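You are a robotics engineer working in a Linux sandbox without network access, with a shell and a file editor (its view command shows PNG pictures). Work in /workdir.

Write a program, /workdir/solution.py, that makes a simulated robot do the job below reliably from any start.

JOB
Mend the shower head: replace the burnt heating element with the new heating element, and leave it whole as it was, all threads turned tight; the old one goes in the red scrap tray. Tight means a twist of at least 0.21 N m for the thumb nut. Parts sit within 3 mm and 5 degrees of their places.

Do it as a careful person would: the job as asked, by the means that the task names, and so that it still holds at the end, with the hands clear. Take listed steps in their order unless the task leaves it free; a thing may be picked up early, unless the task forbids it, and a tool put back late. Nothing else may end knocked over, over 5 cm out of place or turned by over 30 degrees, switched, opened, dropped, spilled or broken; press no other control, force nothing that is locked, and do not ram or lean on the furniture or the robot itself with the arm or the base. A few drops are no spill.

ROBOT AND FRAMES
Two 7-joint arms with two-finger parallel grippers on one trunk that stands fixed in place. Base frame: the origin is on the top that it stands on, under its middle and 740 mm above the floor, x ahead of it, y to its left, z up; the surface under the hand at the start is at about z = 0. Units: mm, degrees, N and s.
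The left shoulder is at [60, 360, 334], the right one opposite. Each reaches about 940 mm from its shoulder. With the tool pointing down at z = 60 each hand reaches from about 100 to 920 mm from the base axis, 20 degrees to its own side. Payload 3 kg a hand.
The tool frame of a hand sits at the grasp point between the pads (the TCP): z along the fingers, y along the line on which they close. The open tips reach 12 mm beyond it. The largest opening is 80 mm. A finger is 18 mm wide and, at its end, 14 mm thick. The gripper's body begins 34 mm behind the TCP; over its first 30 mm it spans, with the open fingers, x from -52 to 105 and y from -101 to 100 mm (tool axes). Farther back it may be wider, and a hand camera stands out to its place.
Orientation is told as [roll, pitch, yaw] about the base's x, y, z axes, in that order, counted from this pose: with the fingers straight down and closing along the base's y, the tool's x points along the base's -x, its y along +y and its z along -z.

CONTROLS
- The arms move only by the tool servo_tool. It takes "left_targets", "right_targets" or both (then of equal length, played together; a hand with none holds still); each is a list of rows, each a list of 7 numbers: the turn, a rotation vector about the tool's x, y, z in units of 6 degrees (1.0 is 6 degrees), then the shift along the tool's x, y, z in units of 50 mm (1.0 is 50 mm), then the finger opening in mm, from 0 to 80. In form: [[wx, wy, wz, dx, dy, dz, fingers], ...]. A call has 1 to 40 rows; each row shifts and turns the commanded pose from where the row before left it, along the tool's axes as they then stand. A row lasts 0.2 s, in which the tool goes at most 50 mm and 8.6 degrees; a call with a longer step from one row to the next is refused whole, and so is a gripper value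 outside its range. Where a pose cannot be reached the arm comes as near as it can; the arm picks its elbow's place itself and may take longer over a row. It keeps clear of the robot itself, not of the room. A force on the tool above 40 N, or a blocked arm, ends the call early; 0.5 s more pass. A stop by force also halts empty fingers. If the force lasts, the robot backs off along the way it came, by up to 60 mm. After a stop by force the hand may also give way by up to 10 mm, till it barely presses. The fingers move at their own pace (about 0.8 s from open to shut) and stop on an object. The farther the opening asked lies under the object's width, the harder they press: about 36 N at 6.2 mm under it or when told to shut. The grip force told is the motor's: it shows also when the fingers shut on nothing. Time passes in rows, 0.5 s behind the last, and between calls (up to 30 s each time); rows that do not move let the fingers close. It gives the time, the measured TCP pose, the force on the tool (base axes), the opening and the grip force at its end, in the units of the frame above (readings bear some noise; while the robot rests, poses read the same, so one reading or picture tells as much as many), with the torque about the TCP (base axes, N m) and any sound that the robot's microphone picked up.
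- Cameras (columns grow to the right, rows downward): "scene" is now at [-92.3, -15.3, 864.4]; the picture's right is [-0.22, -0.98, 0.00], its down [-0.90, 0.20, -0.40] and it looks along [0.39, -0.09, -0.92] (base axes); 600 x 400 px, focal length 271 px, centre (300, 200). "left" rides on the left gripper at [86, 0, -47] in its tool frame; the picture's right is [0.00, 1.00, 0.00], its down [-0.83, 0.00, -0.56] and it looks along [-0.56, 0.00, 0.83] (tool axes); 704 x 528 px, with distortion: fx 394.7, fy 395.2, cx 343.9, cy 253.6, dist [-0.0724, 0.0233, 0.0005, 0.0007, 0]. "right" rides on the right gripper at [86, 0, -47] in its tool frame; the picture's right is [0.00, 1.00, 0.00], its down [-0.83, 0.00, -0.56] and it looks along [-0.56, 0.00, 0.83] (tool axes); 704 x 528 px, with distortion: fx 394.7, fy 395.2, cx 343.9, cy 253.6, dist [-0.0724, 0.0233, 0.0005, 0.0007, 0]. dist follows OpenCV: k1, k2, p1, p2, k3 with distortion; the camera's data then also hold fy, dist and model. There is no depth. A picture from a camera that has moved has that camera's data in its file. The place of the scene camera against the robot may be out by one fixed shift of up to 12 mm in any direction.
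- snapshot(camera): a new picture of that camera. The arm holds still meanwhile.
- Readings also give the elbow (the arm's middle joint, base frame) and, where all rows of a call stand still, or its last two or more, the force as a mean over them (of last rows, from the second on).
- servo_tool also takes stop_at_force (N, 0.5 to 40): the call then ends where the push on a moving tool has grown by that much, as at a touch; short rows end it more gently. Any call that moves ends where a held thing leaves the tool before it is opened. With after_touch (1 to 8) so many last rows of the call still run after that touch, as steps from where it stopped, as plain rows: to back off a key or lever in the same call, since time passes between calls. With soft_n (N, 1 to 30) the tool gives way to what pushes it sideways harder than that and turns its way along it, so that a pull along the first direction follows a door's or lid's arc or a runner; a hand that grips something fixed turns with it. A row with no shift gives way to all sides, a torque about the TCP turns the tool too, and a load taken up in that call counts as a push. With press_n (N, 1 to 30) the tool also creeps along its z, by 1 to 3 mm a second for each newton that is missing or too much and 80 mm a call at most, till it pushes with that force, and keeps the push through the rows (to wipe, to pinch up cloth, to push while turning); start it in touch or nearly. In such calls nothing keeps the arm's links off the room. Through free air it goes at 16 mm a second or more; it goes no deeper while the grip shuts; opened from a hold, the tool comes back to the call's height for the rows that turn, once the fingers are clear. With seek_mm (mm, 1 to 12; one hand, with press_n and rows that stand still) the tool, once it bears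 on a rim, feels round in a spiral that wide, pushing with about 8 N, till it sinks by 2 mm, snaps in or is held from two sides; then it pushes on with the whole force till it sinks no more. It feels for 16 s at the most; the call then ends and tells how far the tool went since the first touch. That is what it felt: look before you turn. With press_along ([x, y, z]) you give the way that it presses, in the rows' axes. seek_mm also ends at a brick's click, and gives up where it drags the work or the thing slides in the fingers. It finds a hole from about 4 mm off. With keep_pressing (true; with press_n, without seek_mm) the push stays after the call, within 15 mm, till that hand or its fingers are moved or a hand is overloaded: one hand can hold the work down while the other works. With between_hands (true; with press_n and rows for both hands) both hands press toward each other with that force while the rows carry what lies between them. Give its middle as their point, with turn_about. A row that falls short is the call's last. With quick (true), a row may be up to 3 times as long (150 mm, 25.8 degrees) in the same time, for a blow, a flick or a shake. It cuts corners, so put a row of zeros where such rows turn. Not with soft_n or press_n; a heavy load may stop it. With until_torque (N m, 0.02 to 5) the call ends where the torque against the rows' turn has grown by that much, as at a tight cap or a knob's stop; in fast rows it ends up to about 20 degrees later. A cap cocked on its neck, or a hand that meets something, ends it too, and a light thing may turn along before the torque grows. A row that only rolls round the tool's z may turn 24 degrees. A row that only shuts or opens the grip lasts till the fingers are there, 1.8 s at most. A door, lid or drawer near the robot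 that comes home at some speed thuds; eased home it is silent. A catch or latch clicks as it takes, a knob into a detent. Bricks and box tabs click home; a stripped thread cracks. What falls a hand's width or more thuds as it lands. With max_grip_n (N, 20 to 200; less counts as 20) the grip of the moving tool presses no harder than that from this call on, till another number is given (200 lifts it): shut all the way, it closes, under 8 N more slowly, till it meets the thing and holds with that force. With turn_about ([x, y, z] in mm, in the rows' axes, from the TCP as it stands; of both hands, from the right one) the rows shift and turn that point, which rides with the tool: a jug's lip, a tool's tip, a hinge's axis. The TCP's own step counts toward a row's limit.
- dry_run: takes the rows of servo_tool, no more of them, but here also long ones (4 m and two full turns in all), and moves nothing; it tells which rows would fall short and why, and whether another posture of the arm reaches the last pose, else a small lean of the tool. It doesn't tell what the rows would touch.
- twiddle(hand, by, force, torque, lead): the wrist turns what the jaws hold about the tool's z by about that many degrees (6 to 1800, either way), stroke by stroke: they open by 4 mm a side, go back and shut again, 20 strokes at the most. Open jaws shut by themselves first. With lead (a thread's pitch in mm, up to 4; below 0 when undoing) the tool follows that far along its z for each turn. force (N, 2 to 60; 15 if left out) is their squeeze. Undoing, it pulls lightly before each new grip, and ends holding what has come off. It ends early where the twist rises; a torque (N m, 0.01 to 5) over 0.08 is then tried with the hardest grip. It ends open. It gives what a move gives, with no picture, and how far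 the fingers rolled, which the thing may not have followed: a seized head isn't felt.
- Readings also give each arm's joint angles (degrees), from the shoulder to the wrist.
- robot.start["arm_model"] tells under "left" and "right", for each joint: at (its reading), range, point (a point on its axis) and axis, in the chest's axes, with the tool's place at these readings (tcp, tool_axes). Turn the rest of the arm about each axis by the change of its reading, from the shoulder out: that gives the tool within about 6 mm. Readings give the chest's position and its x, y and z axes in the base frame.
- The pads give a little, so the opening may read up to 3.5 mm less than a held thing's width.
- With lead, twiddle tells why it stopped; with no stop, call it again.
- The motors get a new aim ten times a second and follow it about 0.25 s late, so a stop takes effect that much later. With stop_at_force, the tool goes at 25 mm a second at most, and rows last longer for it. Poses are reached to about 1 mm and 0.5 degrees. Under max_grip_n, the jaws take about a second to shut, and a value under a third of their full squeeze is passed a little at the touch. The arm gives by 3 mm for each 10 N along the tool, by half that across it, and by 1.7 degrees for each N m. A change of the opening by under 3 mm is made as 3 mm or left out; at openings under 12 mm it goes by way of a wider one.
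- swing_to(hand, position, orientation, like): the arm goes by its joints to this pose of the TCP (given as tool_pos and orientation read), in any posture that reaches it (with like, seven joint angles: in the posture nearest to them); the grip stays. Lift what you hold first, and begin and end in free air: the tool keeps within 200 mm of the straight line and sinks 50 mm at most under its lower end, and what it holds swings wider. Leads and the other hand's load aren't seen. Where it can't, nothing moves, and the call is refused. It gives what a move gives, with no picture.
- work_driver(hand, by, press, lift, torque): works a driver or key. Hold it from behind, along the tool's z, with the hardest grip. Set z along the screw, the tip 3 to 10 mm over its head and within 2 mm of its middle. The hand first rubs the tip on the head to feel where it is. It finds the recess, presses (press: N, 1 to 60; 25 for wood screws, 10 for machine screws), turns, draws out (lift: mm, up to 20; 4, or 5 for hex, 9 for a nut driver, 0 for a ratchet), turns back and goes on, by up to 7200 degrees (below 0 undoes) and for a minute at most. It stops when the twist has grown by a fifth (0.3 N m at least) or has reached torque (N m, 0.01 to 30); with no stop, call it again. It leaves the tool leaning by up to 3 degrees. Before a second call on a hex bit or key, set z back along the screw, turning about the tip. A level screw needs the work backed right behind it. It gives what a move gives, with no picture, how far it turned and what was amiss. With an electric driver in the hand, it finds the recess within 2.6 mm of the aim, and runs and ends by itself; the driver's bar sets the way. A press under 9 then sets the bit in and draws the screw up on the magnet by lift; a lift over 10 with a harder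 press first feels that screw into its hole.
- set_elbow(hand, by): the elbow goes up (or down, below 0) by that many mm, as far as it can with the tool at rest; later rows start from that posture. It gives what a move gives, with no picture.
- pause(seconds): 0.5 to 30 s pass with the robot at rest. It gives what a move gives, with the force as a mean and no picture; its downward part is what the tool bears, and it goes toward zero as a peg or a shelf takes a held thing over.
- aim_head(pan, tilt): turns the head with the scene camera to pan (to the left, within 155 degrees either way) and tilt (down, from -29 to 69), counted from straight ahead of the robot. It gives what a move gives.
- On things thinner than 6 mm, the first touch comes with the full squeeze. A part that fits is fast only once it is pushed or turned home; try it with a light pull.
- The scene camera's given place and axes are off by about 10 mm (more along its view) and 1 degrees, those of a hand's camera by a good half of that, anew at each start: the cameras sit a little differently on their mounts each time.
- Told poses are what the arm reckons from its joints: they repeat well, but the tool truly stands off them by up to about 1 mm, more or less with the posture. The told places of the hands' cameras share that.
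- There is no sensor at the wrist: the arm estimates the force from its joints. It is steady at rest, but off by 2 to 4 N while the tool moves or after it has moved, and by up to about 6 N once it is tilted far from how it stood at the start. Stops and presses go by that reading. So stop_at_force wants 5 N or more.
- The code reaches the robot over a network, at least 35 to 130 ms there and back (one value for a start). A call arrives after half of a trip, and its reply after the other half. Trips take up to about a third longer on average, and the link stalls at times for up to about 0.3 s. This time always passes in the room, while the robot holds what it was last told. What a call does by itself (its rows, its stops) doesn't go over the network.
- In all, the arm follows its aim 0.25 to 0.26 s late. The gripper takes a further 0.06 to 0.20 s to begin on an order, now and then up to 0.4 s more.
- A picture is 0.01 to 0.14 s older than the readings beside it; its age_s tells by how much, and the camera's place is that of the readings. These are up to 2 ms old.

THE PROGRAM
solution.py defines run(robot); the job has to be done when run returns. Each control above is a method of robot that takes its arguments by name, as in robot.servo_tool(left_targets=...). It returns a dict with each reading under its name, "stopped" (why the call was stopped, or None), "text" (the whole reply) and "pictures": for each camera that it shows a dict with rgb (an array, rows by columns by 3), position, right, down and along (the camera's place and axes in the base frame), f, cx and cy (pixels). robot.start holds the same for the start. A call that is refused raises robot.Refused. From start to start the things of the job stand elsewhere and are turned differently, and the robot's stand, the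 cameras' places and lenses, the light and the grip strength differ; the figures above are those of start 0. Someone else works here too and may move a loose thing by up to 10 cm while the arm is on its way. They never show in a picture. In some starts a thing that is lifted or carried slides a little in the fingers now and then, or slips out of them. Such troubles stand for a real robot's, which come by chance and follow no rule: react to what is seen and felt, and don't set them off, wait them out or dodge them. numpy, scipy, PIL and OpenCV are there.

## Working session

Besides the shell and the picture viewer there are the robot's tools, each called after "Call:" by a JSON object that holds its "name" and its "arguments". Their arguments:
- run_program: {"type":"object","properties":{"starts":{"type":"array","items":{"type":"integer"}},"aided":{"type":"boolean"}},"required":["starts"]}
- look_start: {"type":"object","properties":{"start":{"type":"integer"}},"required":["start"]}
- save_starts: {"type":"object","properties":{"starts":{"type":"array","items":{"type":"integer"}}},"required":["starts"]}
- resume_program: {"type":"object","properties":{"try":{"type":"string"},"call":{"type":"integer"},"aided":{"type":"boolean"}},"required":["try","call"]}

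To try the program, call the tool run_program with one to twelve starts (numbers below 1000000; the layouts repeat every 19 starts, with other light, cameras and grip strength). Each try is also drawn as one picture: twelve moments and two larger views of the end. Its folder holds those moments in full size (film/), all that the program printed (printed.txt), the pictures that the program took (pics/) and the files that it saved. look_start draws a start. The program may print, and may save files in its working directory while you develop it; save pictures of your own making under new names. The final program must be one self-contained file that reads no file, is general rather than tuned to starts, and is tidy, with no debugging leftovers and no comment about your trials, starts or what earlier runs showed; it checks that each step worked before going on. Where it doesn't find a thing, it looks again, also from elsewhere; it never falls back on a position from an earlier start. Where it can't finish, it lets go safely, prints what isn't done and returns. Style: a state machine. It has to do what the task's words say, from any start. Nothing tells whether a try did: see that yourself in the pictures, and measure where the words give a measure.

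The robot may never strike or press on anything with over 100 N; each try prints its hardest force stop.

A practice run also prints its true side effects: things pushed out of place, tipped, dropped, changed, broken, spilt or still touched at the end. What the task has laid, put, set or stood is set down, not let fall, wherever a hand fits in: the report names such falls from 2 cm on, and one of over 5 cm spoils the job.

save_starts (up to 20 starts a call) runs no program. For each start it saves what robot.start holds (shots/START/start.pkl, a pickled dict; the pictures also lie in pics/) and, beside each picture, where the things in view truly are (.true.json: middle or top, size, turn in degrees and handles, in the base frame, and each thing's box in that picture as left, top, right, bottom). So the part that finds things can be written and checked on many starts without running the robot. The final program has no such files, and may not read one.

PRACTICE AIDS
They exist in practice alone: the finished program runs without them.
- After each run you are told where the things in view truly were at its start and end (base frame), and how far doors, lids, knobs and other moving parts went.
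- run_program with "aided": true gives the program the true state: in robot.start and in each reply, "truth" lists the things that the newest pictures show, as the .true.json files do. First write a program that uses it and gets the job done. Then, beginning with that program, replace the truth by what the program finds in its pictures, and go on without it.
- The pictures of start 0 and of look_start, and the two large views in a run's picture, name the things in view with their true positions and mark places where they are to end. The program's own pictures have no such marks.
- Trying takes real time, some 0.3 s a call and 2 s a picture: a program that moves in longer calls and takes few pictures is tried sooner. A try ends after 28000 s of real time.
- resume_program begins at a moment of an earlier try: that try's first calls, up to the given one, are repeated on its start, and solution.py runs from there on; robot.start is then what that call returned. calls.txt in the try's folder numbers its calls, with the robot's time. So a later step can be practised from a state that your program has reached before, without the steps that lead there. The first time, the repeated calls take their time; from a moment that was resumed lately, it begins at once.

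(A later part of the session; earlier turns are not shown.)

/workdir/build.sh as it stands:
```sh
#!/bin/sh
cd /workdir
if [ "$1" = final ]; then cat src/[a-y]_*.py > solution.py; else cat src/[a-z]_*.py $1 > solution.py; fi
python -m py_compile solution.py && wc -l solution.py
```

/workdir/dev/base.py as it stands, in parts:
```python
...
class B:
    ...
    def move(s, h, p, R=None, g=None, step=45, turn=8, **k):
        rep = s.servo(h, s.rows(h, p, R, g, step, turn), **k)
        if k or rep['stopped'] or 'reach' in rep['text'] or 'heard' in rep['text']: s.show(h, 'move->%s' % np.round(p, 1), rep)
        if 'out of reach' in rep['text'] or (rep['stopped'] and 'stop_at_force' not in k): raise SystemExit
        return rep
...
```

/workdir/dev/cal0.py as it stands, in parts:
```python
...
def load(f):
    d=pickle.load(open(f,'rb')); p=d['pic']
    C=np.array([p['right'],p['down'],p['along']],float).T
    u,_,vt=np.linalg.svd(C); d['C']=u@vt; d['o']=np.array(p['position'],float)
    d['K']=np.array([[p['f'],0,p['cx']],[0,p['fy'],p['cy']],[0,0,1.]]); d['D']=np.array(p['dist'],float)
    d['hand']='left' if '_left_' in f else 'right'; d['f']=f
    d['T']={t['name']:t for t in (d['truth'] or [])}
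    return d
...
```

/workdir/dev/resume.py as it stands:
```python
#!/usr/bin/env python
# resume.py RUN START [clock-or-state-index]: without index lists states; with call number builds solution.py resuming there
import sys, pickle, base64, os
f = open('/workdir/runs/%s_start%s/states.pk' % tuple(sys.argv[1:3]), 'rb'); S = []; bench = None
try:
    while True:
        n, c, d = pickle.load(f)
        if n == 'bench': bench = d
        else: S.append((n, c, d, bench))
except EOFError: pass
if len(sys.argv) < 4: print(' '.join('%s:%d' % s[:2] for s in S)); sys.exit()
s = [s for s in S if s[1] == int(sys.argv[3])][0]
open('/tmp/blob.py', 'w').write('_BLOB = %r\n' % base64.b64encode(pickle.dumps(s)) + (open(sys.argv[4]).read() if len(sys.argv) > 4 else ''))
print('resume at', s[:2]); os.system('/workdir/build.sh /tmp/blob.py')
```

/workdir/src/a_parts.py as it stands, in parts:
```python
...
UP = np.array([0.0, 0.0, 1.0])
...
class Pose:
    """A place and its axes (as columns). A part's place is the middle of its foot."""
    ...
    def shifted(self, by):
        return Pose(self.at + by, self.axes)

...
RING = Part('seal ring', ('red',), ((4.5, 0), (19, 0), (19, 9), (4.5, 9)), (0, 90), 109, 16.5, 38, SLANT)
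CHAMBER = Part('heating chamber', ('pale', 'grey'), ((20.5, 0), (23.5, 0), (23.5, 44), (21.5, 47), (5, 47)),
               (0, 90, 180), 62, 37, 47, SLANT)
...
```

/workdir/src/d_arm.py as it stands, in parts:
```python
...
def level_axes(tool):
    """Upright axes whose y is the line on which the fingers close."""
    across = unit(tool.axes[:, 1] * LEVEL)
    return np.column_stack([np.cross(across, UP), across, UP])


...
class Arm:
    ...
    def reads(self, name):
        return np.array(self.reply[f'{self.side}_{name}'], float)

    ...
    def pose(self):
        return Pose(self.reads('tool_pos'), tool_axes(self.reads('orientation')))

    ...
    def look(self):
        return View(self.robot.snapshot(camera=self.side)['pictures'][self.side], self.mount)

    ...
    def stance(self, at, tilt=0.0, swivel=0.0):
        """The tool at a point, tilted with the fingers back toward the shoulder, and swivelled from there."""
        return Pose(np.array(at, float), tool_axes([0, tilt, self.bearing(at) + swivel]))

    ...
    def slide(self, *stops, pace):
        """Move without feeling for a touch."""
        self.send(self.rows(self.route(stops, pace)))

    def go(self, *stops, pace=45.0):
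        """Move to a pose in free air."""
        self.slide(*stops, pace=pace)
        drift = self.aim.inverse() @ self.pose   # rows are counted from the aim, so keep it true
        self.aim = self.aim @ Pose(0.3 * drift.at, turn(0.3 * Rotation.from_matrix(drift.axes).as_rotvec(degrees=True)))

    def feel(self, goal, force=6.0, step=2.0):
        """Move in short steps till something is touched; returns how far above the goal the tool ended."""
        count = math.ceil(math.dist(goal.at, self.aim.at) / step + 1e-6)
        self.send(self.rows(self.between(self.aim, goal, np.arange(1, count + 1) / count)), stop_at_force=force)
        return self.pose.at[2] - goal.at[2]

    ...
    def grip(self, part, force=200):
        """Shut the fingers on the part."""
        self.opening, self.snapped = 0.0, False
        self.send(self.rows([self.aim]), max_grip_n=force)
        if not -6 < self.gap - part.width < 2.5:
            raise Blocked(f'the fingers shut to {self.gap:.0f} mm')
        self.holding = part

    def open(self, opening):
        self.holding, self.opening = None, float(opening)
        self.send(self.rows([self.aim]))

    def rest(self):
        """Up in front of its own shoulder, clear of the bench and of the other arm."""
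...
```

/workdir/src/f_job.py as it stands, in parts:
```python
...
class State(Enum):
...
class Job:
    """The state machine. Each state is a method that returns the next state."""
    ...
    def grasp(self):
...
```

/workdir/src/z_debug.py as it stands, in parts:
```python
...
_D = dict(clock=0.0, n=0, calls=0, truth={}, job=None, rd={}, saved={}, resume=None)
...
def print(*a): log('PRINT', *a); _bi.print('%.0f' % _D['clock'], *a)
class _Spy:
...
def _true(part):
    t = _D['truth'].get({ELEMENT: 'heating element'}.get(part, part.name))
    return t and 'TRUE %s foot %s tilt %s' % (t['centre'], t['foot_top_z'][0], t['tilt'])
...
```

View /workdir/runs/033_start2/film.png

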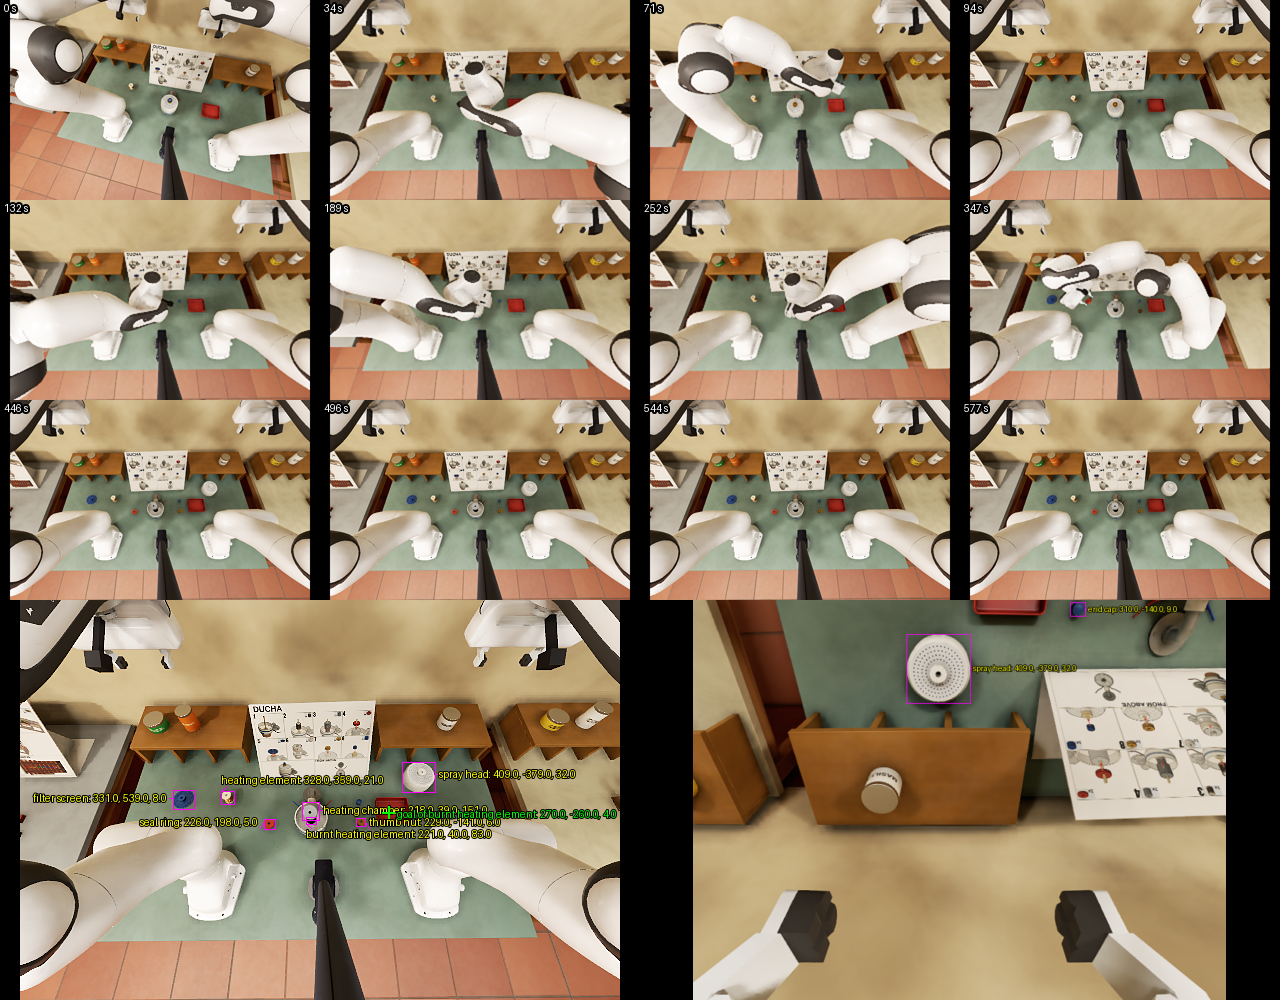

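```bash
cd /workdir; cat > dev/tr.py <<'EOF'
import sys,glob,pickle
# tr.py glob names : truth of things in snapshots
for f in sorted(glob.glob(sys.argv[1])):
    t=pickle.load(open(f,'rb'))['truth']
    print(f.split('/')[-1][:28],'|'.join('%s %s z%s t%s'%(x['name'][-7:],x['centre'][:2],x['foot_top_z'][0],x['tilt']) for x in t if 'centre' in x and any(k in x['name'] for k in sys.argv[2].split(','))))
EOF
python dev/tr.py 'runs/033_start2/my0[12]*.pkl' chamber,ring,burnt | sed -n 6,16p; dev/lg 033 2 380 405 200 | tail -22
```

```text
my015_right_let_go_spray-hea 
my016_scene_look_round_.pkl 
my017_left_let_go_filter-scr 
my018_scene_look_round_.pkl chamber [220.0, 40.0] z62.0 t0|al ring [220.0, 40.0] z109.0 t0
my019_right_let_go_seal-ring chamber [221.0, 43.0] z116.0 t37|al ring [226.0, 198.0] z0.0 t0|element [220.0, 40.0] z62.0 t0
my020_scene_look_round_.pkl chamber [221.0, 43.0] z116.0 t37|al ring [226.0, 198.0] z0.0 t0|element [220.0, 40.0] z62.0 t0
my021_scene_look_round_.pkl chamber [219.0, 42.0] z118.0 t38|al ring [226.0, 198.0] z0.0 t0|element [221.0, 41.0] z62.0 t0
my022_scene_look_round_.pkl chamber [218.0, 42.0] z117.0 t37|al ring [226.0, 198.0] z0.0 t0|element [220.0, 40.0] z62.0 t0
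my023_scene_look_round_.pkl chamber [219.0, 42.0] z115.0 t37|al ring [226.0, 198.0] z0.0 t0|element [220.0, 40.0] z62.0 t0
my024_scene_look_round_.pkl chamber [217.0, 40.0] z113.0 t37|al ring [226.0, 198.0] z0.0 t0|element [220.0, 40.0] z62.0 t0
my025_scene_look_round_.pkl chamber [218.0, 42.0] z117.0 t37|al ring [226.0, 198.0] z0.0 t0|element [220.0, 39.0] z62.0 t0
 380.8 #210 l 1 {'max_grip_n': 200} p [221.5,40.1,98.3] o [-0.2,47.2,-48.3] F [-2.9,-4.1,-0.9] Tz 0.15 gap 34.2 
 380.8 #210 PRINT heating chamber: the fingers shut to 34 mm
 380.8 #210 BACK_OFF heating chamber
 381.8 #211 l 1 p [221.3,41.3,98.6] o [-0.2,47.2,-48.3] F [-1.2,-1.6,-1.0] Tz 0.16 gap 64.1 
 381.8 #211 LOOK_ROUND heating chamber
 383.4 #212 l 5 p [221.8,40.5,224.9] o [-0.2,47.1,-48.4] F [-1.5,-1.1,-1.0] Tz 0.04 gap 64.1 
 386.8 #214 l 14 p [380.4,359.5,541.1] o [0.2,-0.2,0.1] F [-0.6,0.1,-2.1] Tz 0.12 gap 80.0 
 387.6 #215 swing l [379.6,359.7,540.1] [0.2,-40.6,0.0,125.1,-0.3,95.4,0.3] 
 387.6 #216 CHOOSE 
 387.6 #217 move heating chamber BENCH left [221.3 39.7 99. ] [47. 30.] -> [ 130. -100. 37.] [47. 30.] cost 202 cpu 0.2
 387.6 #217 APPROACH heating chamber
 392.8 #218 l 19 p [221.1,40.2,173.3] o [0.1,47.2,-33.1] F [-1.9,-2.2,-1.5] Tz 0.12 gap 64.1 
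 392.8 #218 GRASP heating chamber
 396.8 #219 l 17 {'saf': 10} p [221.5,39.6,109.1] o [0.1,47.2,-33.1] F [-0.4,-1.3,-2.3] Tz 0.28 gap 64.1 
 398.6 #220 l 6 {'saf': 10} p [221.9,39.4,99.4] o [0.1,47.2,-33.0] F [-0.9,-1.7,-0.8] Tz 0.26 gap 64.1 
 399.7 #221 l 1 {'max_grip_n': 200} p [221.9,39.3,99.4] o [0.1,47.2,-33.0] F [-0.9,-1.8,-0.6] Tz 0.25 gap 33.3 
 399.7 #221 PRINT heating chamber: the fingers shut to 33 mm
 399.7 #221 BACK_OFF heating chamber
 400.7 #222 l 1 p [221.9,39.3,99.3] o [0.1,47.2,-33.0] F [-0.9,-1.7,-0.8] Tz 0.25 gap 64.4 
 400.7 #222 LOOK_ROUND heating chamber
 402.3 #223 l 5 p [221.6,40.1,225.8] o [0.1,47.0,-33.0] F [-2.1,-1.6,-1.9] Tz -0.11 gap 64.4 
```

```bash
cd /workdir; dev/resume.py 033 2; cat > /tmp/p.py <<'EOF'
def _carry(self):
    arm = self.move.arm; _D['job'] = self
    if _D['resume']: return State.END
    for dz in (0, 4, 8, 20, 20):
        if dz: arm.slide(arm.aim.shifted(dz * UP), pace=4)
        arm.look(); print(arm.pose.at, arm.gap, _true(RING), _true(CHAMBER))
    return State.END
Job.carry = _carry
EOF
dev/resume.py 033 2 191 /tmp/p.py; sed -n 188,193p runs/033_start2/calls.txt
```

```text
survey:0 calibrate:8 map:35 choose:39 approach:40 grasp:41 carry:44 set_down:47 let_go:50 look_round:53 choose:58 approach:59 grasp:60 unscrew:63 carry:120 set_down:123 let_go:126 look_round:129 choose:134 approach:135 grasp:136 carry:139 set_down:142 let_go:145 look_round:148 choose:153 approach:168 grasp:169 carry:172 set_down:175 let_go:178 look_round:181 choose:186 approach:187 grasp:188 carry:191 set_down:194 let_go:197 look_round:200 choose:205 approach:206 grasp:207 back_off:210 look_round:211 choose:216 approach:217 grasp:218 back_off:221 look_round:222 choose:227 approach:228 grasp:229 back_off:232 look_round:233 choose:238 approach:239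 grasp:240 back_off:243 look_round:244 choose:249 approach:250 grasp:251 back_off:254 look_round:255 choose:260 approach:261 grasp:262 back_off:265 look_round:266 choose:271 approach:276 grasp:277 back_off:278 look_round:279 choose:284 approach:293 grasp:294 back_off:295 look_round:296 choose:301 approach:312 grasp:313 back_off:314 look_round:315 choose:320 approach:331 grasp:332 back_off:335 look_round:336 choose:341 look_round:351 choose:352 approach:353 grasp:354 back_off:355 look_round:356 choose:361 approach:362 grasp:363 give_up:366
1549 solution.py
resume at ('carry', 191)
188 334.4 s servo_tool
189 338.4 s servo_tool
190 340.1 s servo_tool
191 341.1 s servo_tool
192 342.9 s servo_tool
193 344.7 s servo_tool
```

Call:
{"name": "resume_program", "arguments": {"try": "033_start2", "call": 191, "aided": true}}

```text
start 2: the program ran to its end; ended at 349 s after 9 calls; force stops 0; side effects: du seal is still touched; picture: runs/034_start2/film.png
truly, at the start (base frame, mm): heating element middle [328.0, 359.0, 21.0], turned -144.0 degrees; spray head middle [220.0, 40.0, 120.0], turned -90.0 degrees; thumb nut middle [220.0, 40.0, 158.0], turned -90.0 degrees; end cap middle [220.0, 40.0, 175.0], turned -90.0 degrees; scrap top [270.0, -260.0, 4.0], turned -90.0 degrees; washer tin middle [590.0, 500.0, 159.0], turned -90.0 degrees; shower leaflet middle [501.0, 31.0, 133.0], turned -88.0 degrees; grease tin middle [590.0, 630.0, 139.0], turned -90.0 degrees; putty tin middle [590.0, -480.0, 146.0], turned -90.0 degrees
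truly, at the end (base frame, mm): heating element middle [328.0, 359.0, 21.0], turned -144.0 degrees; heating chamber middle [221.0, 40.0, 137.0], turned -80.0 degrees; seal ring middle [221.0, 40.0, 166.0], turned -80.0 degrees; filter screen middle [331.0, 539.0, 8.0], turned 86.0 degrees; spray head middle [409.0, -379.0, 32.0], turned -161.0 degrees; thumb nut middle [229.0, -141.0, 6.0], turned -34.0 degrees; end cap middle [310.0, -140.0, 9.0], turned -60.0 degrees; burnt heating element middle [220.0, 40.0, 83.0], turned -90.0 degrees; scrap top [270.0, -260.0, 4.0], turned -90.0 degrees; shower leaflet middle [501.0, 31.0, 133.0], turned -88.0 degrees; red scrap tray middle [270.0, -260.0, 14.0], turned -90.0 degrees
0 [220.5  40.1 126.1] 35.7 TRUE [220.0, 40.0, 113.0] foot 109.0 tilt 0 TRUE [220.0, 40.0, 85.0] foot 62.0 tilt 0
343 [221.   39.9 129.8] 35.7 TRUE [221.0, 40.0, 117.0] foot 113.0 tilt 0 TRUE [221.0, 40.0, 89.0] foot 66.0 tilt 0
344 [220.4  39.7 138. ] 35.7 TRUE [220.0, 39.0, 125.0] foot 121.0 tilt 0 TRUE [220.0, 39.0, 97.0] foot 74.0 tilt 0
347 [220.8  39.9 157.4] 35.7 TRUE [220.0, 39.0, 145.0] foot 140.0 tilt 0 TRUE [221.0, 40.0, 117.0] foot 93.0 tilt 1
349 [221.3  40.2 178. ] 35.7 TRUE [221.0, 40.0, 166.0] foot 161.0 tilt 0 TRUE [221.0, 40.0, 137.0] foot 113.0 tilt 1
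```

```bash
cd /workdir; ls runs/034_start2 runs/034_start2/pics; python dev/m.py a 3 1.6 'runs/034_start2/my00[135]*.pkl@220,150,490,420' runs/034_start2/film/11*.png
```

```text
runs/034_start2:
calls.txt
film
film.png
log.txt
my001_right_None_seal-ring.pkl
my002_right_None_seal-ring.pkl
my003_right_None_seal-ring.pkl
my004_right_None_seal-ring.pkl
my005_right_None_seal-ring.pkl
pics
printed.txt
solution.py

runs/034_start2/pics:
228_right.json
228_right.png
230_right.json
230_right.png
232_right.json
232_right.png
234_right.json
234_right.png
236_right.json
236_right.png
```

View /workdir/view/a.png

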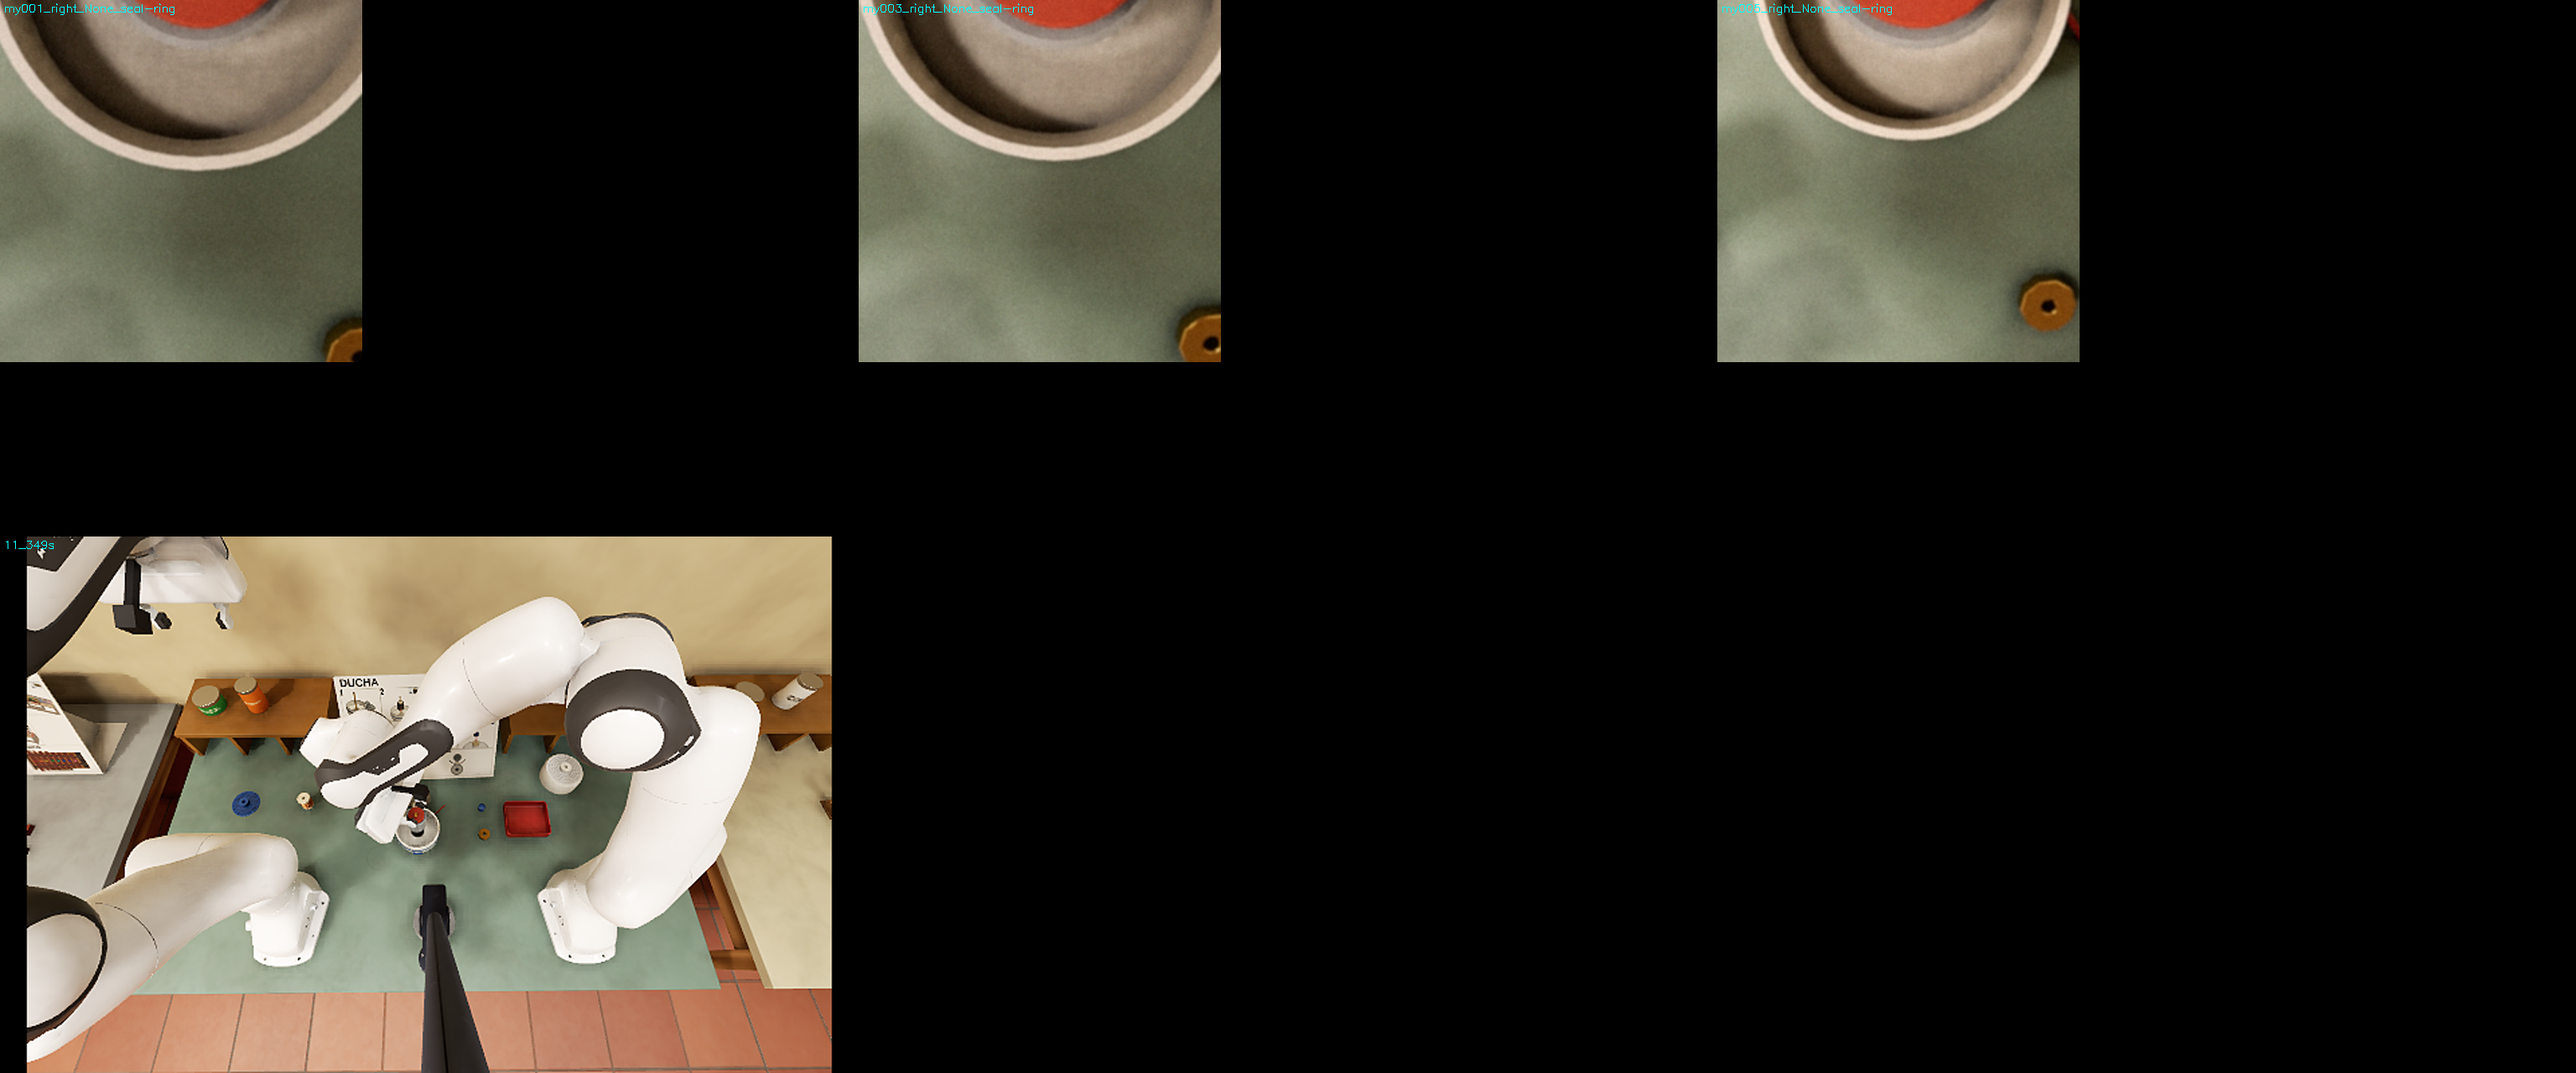

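```bash
cd /workdir; python dev/m.py a 2 1.4 'runs/034_start2/my00[15]*.pkl@190,0,530,220'; sed -n 1,200p src_v1/a_parts.py | grep -n -i -B1 -A1 "core\|ring"
```

```text
48-FILTER = Part('filter screen', 'blue', ((40, 0), (40, 3), (12, 3), (12, 16)), 5.2, 118, 19.3, 24, SLANT)
49:RING = Part('seal ring', 'red', ((19, 0), (19, 9)), 4.5, 109, 16.5, 38, SLANT)
50-CHAMBER = Part('heating chamber', 'grey', TUBE, 5, 62, 37, 47, SLANT)
51:CORE = Part('heating chamber with seal ring', 'red', TUBE + ((19, 47), (19, 56)), 4.5, 62, 37, 47, SLANT)
52-BURNT = Part('burnt heating element', 'dark', SPOOL, 4.7, 62, 37, 35, SLANT)
```

View /workdir/view/a.png

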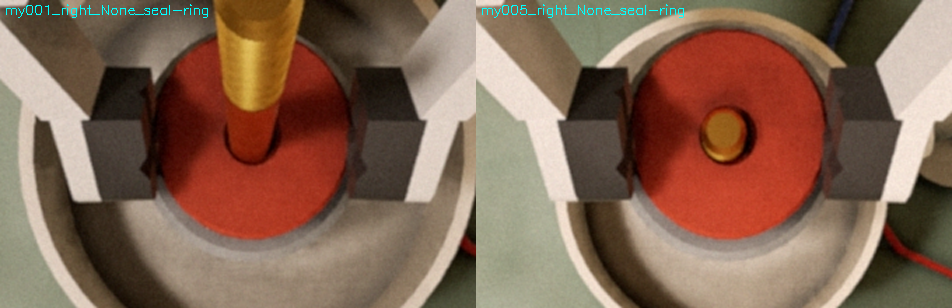

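```bash
cd /workdir; cat > /tmp/p.py <<'EOF'
def run(robot):
    job = Job(_Spy(robot)); _D['job'] = job; job.rest()
    for arm, at in ((job.arms[0], [300, 120, 0]), (job.arms[1], [300, -100, 0])):
        for tilt in (47, 0, 30, -25):
            for op in (36, 60):
                arm.opening = op
                top = arm.stance(np.array(at) + 40 * UP, tilt)
                arm.go(top); arm.go(top.shifted(-18 * UP), pace=5)
                zs = []
                for k in range(26):
                    arm.slide(arm.aim.shifted(-0.5 * UP), pace=1); zs.append((arm.pose.at[2], arm.reads('wrist_force')[2]))
                    if zs[-1][1] - zs[0][1] > 12: break
                print(arm.side, tilt, op, ' '.join('%.1f:%.0f' % z for z in zs[-9:]))
                arm.go(top)
        arm.rest()
EOF
./build.sh /tmp/p.py; python - <<'EOF'
import json
for k in range(19):
    print(k,[t.get('centre',t.get('top'))[:2] for t in json.load(open('/workdir/shots/%d/pics/000_scene.true.json'%k))['things'] if t['name'] in ('spray head','heating element')],end='; ')
EOF
```

```text
1555 solution.py
0 [[227.0, 206.0], [270.0, 40.0]]; 1 [[209.0, 197.0], [270.0, 90.0]]; 2 [[328.0, 359.0], [220.0, 40.0]]; 3 [[384.0, 307.0], [220.0, 40.0]]; 4 [[170.0, 170.0], [270.0, 40.0]]; 5 [[302.0, 185.0], [220.0, 40.0]]; 6 [[250.0, -211.0], [270.0, -110.0]]; 7 [[84.0, 168.0], [270.0, 90.0]]; 8 [[428.0, 202.0], [270.0, -60.0]]; 9 [[319.0, 299.0], [220.0, 40.0]]; 10 [[333.0, 197.0], [270.0, 40.0]]; 11 [[84.0, 156.0], [220.0, 140.0]]; 12 [[96.0, 147.0], [270.0, -210.0]]; 13 [[384.0, 290.0], [270.0, -10.0]]; 14 [[144.0, -50.0], [270.0, -10.0]]; 15 [[137.0, 157.0], [270.0, -110.0]]; 16 [[296.0, 148.0], [220.0, -10.0]]; 17 [[190.0, 199.0], [270.0, 40.0]]; 18 [[205.0, 195.0], [270.0, -10.0]]; 
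```

```bash
cd /workdir; sed -i 's/\[300, 120, 0\]/[280, 180, 0]/; s/\[300, -100, 0\]/[250, 30, 0]/' /tmp/p.py; ./build.sh /tmp/p.py
```

```text
1555 solution.py
```

Call:
{"name": "run_program", "arguments": {"starts": [12], "aided": true}}

```text
start 12: the program crashed; ended at 230 s after 163 calls; force stops 1, the hardest at 40 N; side effects: none; picture: runs/035_start12/film.png
truly, at the start (base frame, mm): heating element middle [96.0, 147.0, 21.0], turned -9.0 degrees; spray head middle [270.0, -210.0, 120.0], turned -90.0 degrees; thumb nut middle [270.0, -210.0, 158.0], turned -90.0 degrees; end cap middle [270.0, -210.0, 175.0], turned -90.0 degrees; scrap top [320.0, -510.0, 4.0], turned -90.0 degrees; washer tin middle [640.0, 250.0, 159.0], turned -90.0 degrees; shower leaflet middle [590.0, -189.0, 133.0], turned -100.0 degrees; red scrap tray middle [320.0, -510.0, 14.0], turned -90.0 degrees
truly, at the end (base frame, mm): heating element middle [96.0, 147.0, 21.0], turned -9.0 degrees; spray head middle [270.0, -210.0, 120.0], turned -90.0 degrees; thumb nut middle [270.0, -210.0, 158.0], turned -90.0 degrees; end cap middle [270.0, -210.0, 175.0], turned -90.0 degrees; scrap top [320.0, -510.0, 4.0], turned -90.0 degrees; washer tin middle [640.0, 250.0, 159.0], turned -90.0 degrees; grease tin middle [640.0, 380.0, 139.0], turned -90.0 degrees
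40 left 47 36 15.5:-0 15.0:2 15.0:2 15.0:4 15.0:8 15.0:8 14.9:12 14.9:12 14.9:16
67 left 47 60 17.0:0 16.0:-0 15.3:0 15.4:0 15.0:2 15.0:4 15.0:8 15.0:8 14.9:12
102 left 0 36 13.0:0 12.3:-0 12.3:-0 12.3:2 12.3:6 12.3:6 12.3:9 12.3:9 12.3:12
135 left 0 60 12.5:0 12.5:0 12.1:2 12.1:4 12.1:7 12.1:7 12.1:10 12.1:10 12.1:14
160 left 30 36 16.7:-0 15.7:1 15.7:1 15.2:3 15.2:5 15.2:9 15.2:9 15.2:12 15.2:16
185 left 30 60 16.5:0 15.2:-0 15.2:-0 14.9:3 14.9:4 14.9:7 14.9:7 14.9:11 14.9:15
214 left -25 36 16.6:-1 15.7:-0 15.1:-1 15.0:2 15.0:3 15.0:7 15.0:7 15.0:11 15.0:15
Traceback (most recent call last):
  File "solution.py", line 1551, in run
    arm.slide(arm.aim.shifted(-0.5 * UP), pace=1); zs.append((arm.pose.at[2], arm.reads('wrist_force')[2]))
    ~~~~~~~~~^^^^^^^^^^^^^^^^^^^^^^^^^^^^^^^^^^^^
  File "solution.py", line 700, in slide
    self.send(self.rows(self.route(stops, pace)))
    ~~~~~~~~~^^^^^^^^^^^^^^^^^^^^^^^^^^^^^^^^^^^^
  File "solution.py", line 693, in send
    raise Blocked(self.reply['stopped'] or 'a pose is out of reach')
<run_path>.Blocked: stopped in row 4 (left hand): the force on the tool passed its limit at 40 N (the readings are from after the stop); the commanded pose is now the measured one
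```

```bash
cd /workdir; tail -22 runs/035_start12/log.txt | cut -c1-150
```

```text
 202.7 #143     l 4  p [279.4, 180.3, 16.6] o [0.0, -25.0, -39.5] F [2.2, 0.2, -1.1] Tz 0.07 gap 36.0 
 204.1 #144     l 4  p [279.5, 180.3, 15.7] o [0.0, -25.0, -39.5] F [2.0, -0.1, -0.5] Tz 0.08 gap 36.0 
 205.4 #145     l 4  p [280.0, 180.0, 15.1] o [0.0, -25.0, -39.5] F [1.5, 0.1, -1.0] Tz 0.03 gap 36.0 
 206.8 #146     l 4  p [279.9, 180.0, 15.0] o [0.0, -25.0, -39.5] F [1.8, -0.1, 2.5] Tz 0.01 gap 36.0 
 208.2 #147     l 4  p [279.9, 180.0, 15.0] o [0.0, -25.0, -39.5] F [1.6, -0.3, 2.6] Tz 0.03 gap 36.0 
 209.6 #148     l 4  p [279.9, 180.0, 15.0] o [0.0, -25.0, -39.5] F [2.0, -0.3, 6.9] Tz 0.01 gap 36.0 
 210.9 #149     l 4  p [279.9, 180.0, 15.0] o [0.0, -25.0, -39.5] F [2.0, -0.3, 7.0] Tz 0.01 gap 36.0 
 212.3 #150     l 4  p [279.9, 180.0, 15.0] o [0.0, -25.0, -39.5] F [2.3, -0.5, 10.8] Tz 0.0 gap 36.0 
 213.6 #151     l 4  p [279.9, 180.0, 15.0] o [0.0, -25.0, -39.5] F [2.7, -0.7, 14.9] Tz -0.01 gap 36.0 
 213.6 #151 PRINT left -25 36 16.6:-1 15.7:-0 15.1:-1 15.0:2 15.0:3 15.0:7 15.0:7 15.0:11 15.0:15
 215.0 #152     l 4  p [280.2, 180.1, 37.4] o [0.0, -24.9, -39.5] F [1.2, 1.1, -2.2] Tz -0.16 gap 36.0 
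 216.2 #153     l 1  p [280.0, 180.0, 38.2] o [0.0, -24.9, -39.0] F [1.0, 0.7, -2.1] Tz -0.13 gap 60.1 
 218.0 #154     l 6  p [280.4, 179.8, 20.7] o [0.0, -24.9, -39.0] F [1.2, 1.9, 0.2] Tz 0.05 gap 60.1 
 219.4 #155     l 4  p [280.3, 179.8, 19.6] o [0.0, -24.9, -39.0] F [1.9, 2.0, 0.0] Tz -0.01 gap 60.1 
 220.8 #156     l 4  p [280.3, 179.8, 19.6] o [0.0, -24.9, -39.0] F [2.0, 1.9, 0.0] Tz -0.01 gap 60.1 
 222.1 #157     l 4  p [280.1, 179.6, 18.4] o [0.0, -24.9, -39.0] F [1.4, 2.0, 0.3] Tz 0.01 gap 60.1 
 223.5 #158     l 4  p [280.4, 179.8, 17.5] o [0.0, -24.9, -39.0] F [2.0, 2.0, -0.2] Tz 0.03 gap 60.1 
 224.8 #159     l 4  p [280.3, 179.8, 17.5] o [0.0, -24.9, -39.0] F [2.1, 2.1, -0.3] Tz 0.04 gap 60.1 
 226.2 #160     l 4  p [280.8, 179.4, 16.4] o [0.0, -24.9, -39.0] F [1.8, 1.9, -0.7] Tz 0.08 gap 60.1 
 227.6 #161     l 4  p [280.8, 179.4, 16.4] o [0.0, -24.9, -39.0] F [2.0, 2.0, -0.7] Tz 0.08 gap 60.1 
 228.9 #162     l 4  p [280.6, 179.3, 15.3] o [0.0, -24.9, -39.0] F [2.2, 1.5, -0.6] Tz 0.11 gap 60.1 
 230.3 #163     l 4  p [280.6, 179.4, 14.8] o [0.0, -24.9, -39.0] F [1.3, 1.5, -1.1] Tz 0.06 gap 60.1 stopped in row 4 (left hand): the force on the t
```

```bash
cd /workdir; cat > /tmp/p.py <<'EOF'
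def _carry(self):
    arm = self.move.arm; _D['job'] = self
    base = arm.aim
    arm.open(55)
    for dz, f in ((4, 200), (2.5, 200), (1, 200), (0, 200), (-1, 200), (0, 20)):
        arm.go(base.shifted(dz * UP), pace=4); arm.grip(RING, f); z = arm.pose.at[2]
        arm.slide(arm.aim.shifted(10 * UP), pace=4)
        arm.look(); print(dz, f, z, arm.pose.at, arm.gap, _true(RING), _true(CHAMBER), _D['truth']['heating chamber']['yaw'], _D['truth']['seal ring']['yaw'])
        arm.slide(arm.aim.shifted(-10 * UP), pace=4); arm.open(55)
    return State.END
Job.carry = _carry
EOF
dev/resume.py 033 2 191 /tmp/p.py
```

```text
1552 solution.py
resume at ('carry', 191)
```

Call:
{"name": "resume_program", "arguments": {"try": "033_start2", "call": 191, "aided": true}}

```text
start 2: the program ran to its end; ended at 384 s after 37 calls; force stops 0; side effects: none; picture: runs/036_start2/film.png
truly, at the start (base frame, mm): heating element middle [328.0, 359.0, 21.0], turned -144.0 degrees; spray head middle [220.0, 40.0, 120.0], turned -90.0 degrees; thumb nut middle [220.0, 40.0, 158.0], turned -90.0 degrees; end cap middle [220.0, 40.0, 175.0], turned -90.0 degrees; scrap top [270.0, -260.0, 4.0], turned -90.0 degrees; washer tin middle [590.0, 500.0, 159.0], turned -90.0 degrees; shower leaflet middle [501.0, 31.0, 133.0], turned -88.0 degrees; grease tin middle [590.0, 630.0, 139.0], turned -90.0 degrees; putty tin middle [590.0, -480.0, 146.0], turned -90.0 degrees
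truly, at the end (base frame, mm): heating element middle [328.0, 359.0, 21.0], turned -144.0 degrees; heating chamber middle [220.0, 40.0, 86.0], turned -89.0 degrees; seal ring middle [220.0, 40.0, 114.0], turned -89.0 degrees; filter screen middle [331.0, 539.0, 8.0], turned 86.0 degrees; spray head middle [409.0, -379.0, 32.0], turned -161.0 degrees; thumb nut middle [229.0, -141.0, 6.0], turned -34.0 degrees; end cap middle [310.0, -140.0, 9.0], turned -60.0 degrees; burnt heating element middle [220.0, 40.0, 83.0], turned -90.0 degrees; scrap top [270.0, -260.0, 4.0], turned -90.0 degrees; shower leaflet middle [501.0, 31.0, 133.0], turned -88.0 degrees; red scrap tray middle [270.0, -260.0, 14.0], turned -90.0 degrees
346 4 200 129.8 [220.7  40.9 139.3] 33.6 TRUE [220.0, 39.0, 124.0] foot 119.0 tilt 1 TRUE [221.0, 40.0, 96.0] foot 72.0 tilt 1 -89.0 -89.0
353 2.5 200 128.4 [220.7  39.8 137.3] 33.9 TRUE [221.0, 40.0, 122.0] foot 118.0 tilt 0 TRUE [221.0, 39.0, 94.0] foot 71.0 tilt 0 -89.0 -89.0
360 1 200 126.1 [220.9  40.3 135.3] 34.2 TRUE [221.0, 40.0, 123.0] foot 118.0 tilt 0 TRUE [221.0, 40.0, 95.0] foot 71.0 tilt 0 -89.0 -89.0
366 0 200 125.4 [220.8  40.  134.7] 34.2 TRUE [221.0, 40.0, 123.0] foot 118.0 tilt 0 TRUE [221.0, 40.0, 95.0] foot 71.0 tilt 0 -89.0 -89.0
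373 -1 200 124.6 [220.9  40.1 133.5] 34.2 TRUE [221.0, 40.0, 122.0] foot 118.0 tilt 0 TRUE [221.0, 40.0, 94.0] foot 71.0 tilt 0 -89.0 -89.0
381 0 20 125.3 [220.8  40.3 134.5] 34.5 TRUE [221.0, 40.0, 123.0] foot 118.0 tilt 0 TRUE [221.0, 40.0, 95.0] foot 71.0 tilt 0 -89.0 -89.0
```

```bash
cd /workdir; grep -h heard runs/033_start*/log.txt | cut -c1-250; cat > /tmp/p.py <<'EOF'
def _carry(self):
    arm = self.move.arm; _D['job'] = self
    base = arm.aim
    def show(t): arm.look(); print(t, arm.pose.at, arm.gap, arm.reads('wrist_force'), _true(RING), _true(CHAMBER), [l for l in arm.reply['text'].splitlines() if 'heard' in l])
    arm.slide(base.shifted(10 * UP), pace=4); show('lift')
    arm.go(base.shifted(81 * UP), pace=25); show('high')
    side = level_axes(base).axes[:, 1]
    for d in (2, 4, 6, 9, 12):
        arm.slide(base.shifted(81 * UP + d * side), pace=2); show('side %d' % d)
    arm.go(base.shifted(81 * UP), pace=4)
    for f in (0, 6, 14, 25):
        if f: arm.feel(base.shifted(-12 * UP), force=f, step=0.7)
        else: arm.feel(base.shifted(0.5 * UP))
        show('press %d' % f)
        arm.slide(base.shifted(8 * UP), pace=4); show('up')
    return State.END
Job.carry = _carry
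EOF
dev/resume.py 033 5 197 /tmp/p.py
```

```text
  66.8 #45     l 6  p [220.6, 39.9, 192.4] o [-0.1, 0.1, -63.3] F [0.1, 1.0, -0.6] Tz -0.19 gap 18.6 heard: pop
  65.4 #45     l 6  p [219.7, 40.4, 192.2] o [0.2, -0.1, -63.4] F [-2.1, 1.3, 1.4] Tz 0.15 gap 18.9 heard: pop
1558 solution.py
resume at ('carry', 197)
```

Call:
{"name": "resume_program", "arguments": {"try": "033_start5", "call": 197, "aided": true}}

```text
start 5: the program ran to its end; ended at 345 s after 4 calls; force stops 0; side effects: du seal is still touched; picture: runs/037_start5/film.png
truly, at the start (base frame, mm): heating element middle [302.0, 185.0, 21.0], turned -169.0 degrees; spray head middle [220.0, 40.0, 120.0], turned -90.0 degrees; thumb nut middle [220.0, 40.0, 158.0], turned -90.0 degrees; end cap middle [220.0, 40.0, 175.0], turned -90.0 degrees; scrap top [270.0, -260.0, 4.0], turned -90.0 degrees; putty tin middle [590.0, -480.0, 146.0], turned -90.0 degrees; shower leaflet middle [537.0, 51.0, 133.0], turned -92.0 degrees; washer tin middle [590.0, 500.0, 159.0], turned -90.0 degrees
truly, at the end (base frame, mm): heating element middle [302.0, 185.0, 21.0], turned -169.0 degrees; heating chamber middle [220.0, 40.0, 86.0], turned -86.0 degrees; seal ring middle [219.0, 39.0, 193.0], turned -84.0 degrees; filter screen middle [250.0, 321.0, 8.0], turned 157.0 degrees; spray head middle [410.0, -420.0, 32.0], turned -168.0 degrees; thumb nut middle [209.0, -139.0, 6.0], turned -36.0 degrees; end cap middle [310.0, -140.0, 9.0], turned -75.0 degrees; scrap top [270.0, -260.0, 4.0], turned -90.0 degrees; shower leaflet middle [537.0, 51.0, 133.0], turned -92.0 degrees; red scrap tray middle [270.0, -260.0, 14.0], turned -90.0 degrees
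342 lift [219.4  39.8 136.1] 34.2 [ 1.9  4.6 -3.2] TRUE [219.0, 40.0, 123.0] foot 118.0 tilt 0 TRUE [220.0, 40.0, 86.0] foot 62.0 tilt 0 []
344 high [218.3  39.2 207.3] 34.2 [-1.9  0.7  0.4] TRUE [219.0, 39.0, 193.0] foot 188.0 tilt 1 TRUE [220.0, 40.0, 86.0] foot 62.0 tilt 0 []
344 Traceback (most recent call last):
  File "solution.py", line 1538, in run
    job, _D['resume'] = _load(_Spy(robot), _BLOB); job.run()
                                                   ~~~~~~~^^
  File "solution.py", line 1099, in run
    state = getattr(self, state.name.lower())()
  File "solution.py", line 1548, in _carry
    side = level_axes(base).axes[:, 1]
           ^^^^^^^^^^^^^^^^^^^^^
AttributeError: 'numpy.ndarray' object has no attribute 'axes'
```

```bash
cd /workdir; sed -i 's/level_axes(base).axes/level_axes(base)/' /tmp/p.py; dev/resume.py 033 2 191 /tmp/p.py
```

```text
1558 solution.py
resume at ('carry', 191)
```

Call:
{"name": "resume_program", "arguments": {"try": "033_start2", "call": 191, "aided": true}}

```text
start 2: the program ran to its end; ended at 576 s after 318 calls; force stops 1, the hardest at 40 N; side effects: none; picture: runs/038_start2/film.png
truly, at the start (base frame, mm): heating element middle [328.0, 359.0, 21.0], turned -144.0 degrees; spray head middle [220.0, 40.0, 120.0], turned -90.0 degrees; thumb nut middle [220.0, 40.0, 158.0], turned -90.0 degrees; end cap middle [220.0, 40.0, 175.0], turned -90.0 degrees; scrap top [270.0, -260.0, 4.0], turned -90.0 degrees; washer tin middle [590.0, 500.0, 159.0], turned -90.0 degrees; shower leaflet middle [501.0, 31.0, 133.0], turned -88.0 degrees; grease tin middle [590.0, 630.0, 139.0], turned -90.0 degrees; putty tin middle [590.0, -480.0, 146.0], turned -90.0 degrees
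truly, at the end (base frame, mm): heating element middle [328.0, 359.0, 21.0], turned -144.0 degrees; heating chamber middle [219.0, 42.0, 151.0], turned -99.0 degrees; seal ring middle [78.0, -141.0, 5.0], turned 17.0 degrees; filter screen middle [331.0, 539.0, 8.0], turned 86.0 degrees; spray head middle [409.0, -379.0, 32.0], turned -161.0 degrees; thumb nut middle [229.0, -141.0, 6.0], turned -34.0 degrees; end cap middle [310.0, -140.0, 9.0], turned -60.0 degrees; burnt heating element middle [221.0, 40.0, 83.0], turned -90.0 degrees; scrap top [270.0, -260.0, 4.0], turned -90.0 degrees
343 lift [220.9  40.  135.7] 35.7 [-2.1 -2.1 -1.4] TRUE [221.0, 40.0, 123.0] foot 118.0 tilt 0 TRUE [221.0, 40.0, 95.0] foot 71.0 tilt 0 []
344 high [221.   39.7 206.9] 35.7 [-2.8 -0.7 -2. ] TRUE [221.0, 39.0, 194.0] foot 190.0 tilt 0 TRUE [221.0, 39.0, 166.0] foot 142.0 tilt 0 []
346 side 2 [219.8  40.2 206.5] 35.7 [-2.9 -0.5 -1.6] TRUE [219.0, 40.0, 194.0] foot 189.0 tilt 0 TRUE [219.0, 40.0, 166.0] foot 142.0 tilt 1 []
347 side 4 [217.6  41.5 207.3] 35.7 [-2.2 -1.1 -1.4] TRUE [217.0, 41.0, 195.0] foot 190.0 tilt 0 TRUE [217.0, 41.0, 166.0] foot 142.0 tilt 1 []
349 side 6 [215.8  42.4 207. ] 35.7 [-1.6 -1.5 -0.7] TRUE [216.0, 42.0, 194.0] foot 190.0 tilt 0 TRUE [216.0, 42.0, 166.0] foot 142.0 tilt 1 []
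350 side 9 [212.9  43.3 206.8] 35.7 [-1.5 -0.5 -1.6] TRUE [213.0, 43.0, 194.0] foot 189.0 tilt 0 TRUE [213.0, 44.0, 165.0] foot 141.0 tilt 2 []
352 side 12 [209.9  44.1 206.5] 35.7 [-0.8 -1.5 -0.7] TRUE [210.0, 44.0, 194.0] foot 189.0 tilt 0 TRUE [218.0, 42.0, 151.0] foot 113.0 tilt 37 []
356 press 0 [221.3  40.4 199.9] 35.7 [-2.  -0.3  0.1] TRUE [221.0, 40.0, 187.0] foot 183.0 tilt 0 TRUE [218.0, 43.0, 151.0] foot 114.0 tilt 37 []
357 seal ring: stopped in row 6 (right hand): the force on the tool passed its limit at 40 N (the readings are from after the stop); the commanded pose is now the measured one
390 heating chamber: the fingers shut to 34 mm
410 heating chamber: the fingers shut to 33 mm
430 heating chamber: the fingers shut to 33 mm
451 heating chamber: the fingers shut to 34 mm
465 heating chamber: the fingers met something on the way down
479 heating chamber: the fingers met something on the way down
499 heating chamber: the fingers shut to 32 mm
519 heating chamber: the fingers shut to 34 mm
534 heating chamber: the fingers met something on the way down
548 heating chamber: the fingers met something on the way down
554 no hand can get at the heating chamber
569 heating chamber: the fingers shut to 34 mm
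576 Given up: heating chamber: the fingers shut to 34 mm.
576 Not done: the burnt element is still in the shower head.
576 Not in the head: new heating element, seal ring, filter screen, spray head, thumb nut, end cap
```

```bash
cd /workdir; cat > /tmp/p.py <<'EOF'
def _grasp(self):
    arm = self.move.arm; _D['job'] = self
    def show(t): arm.look(); print(t, arm.pose.at, arm.gap, arm.reads('wrist_force'), _true(RING), _true(CHAMBER), [l for l in arm.reply['text'].splitlines() if 'heard' in l])
    base = Pose(np.array([220.0, 40.4, 126.5]), self.move.grasp.axes)
    arm.go(base.shifted(10 * UP), pace=10); arm.go(base, pace=3); arm.go(base, pace=3); show('before')
    arm.grip(RING, 20); show('grip')
    arm.slide(base.shifted(10 * UP), pace=4); show('lift')
    for f in (0, 6, 14, 25):
        if f: arm.feel(base.shifted(-12 * UP), force=f, step=0.7)
        else: arm.feel(base.shifted(0.5 * UP))
        show('press %d' % f)
        arm.slide(base.shifted(8 * UP), pace=4); show('up')
    return State.END
Job.grasp = _grasp
EOF
dev/resume.py 033 5 194 /tmp/p.py
```

```text
1555 solution.py
resume at ('grasp', 194)
```

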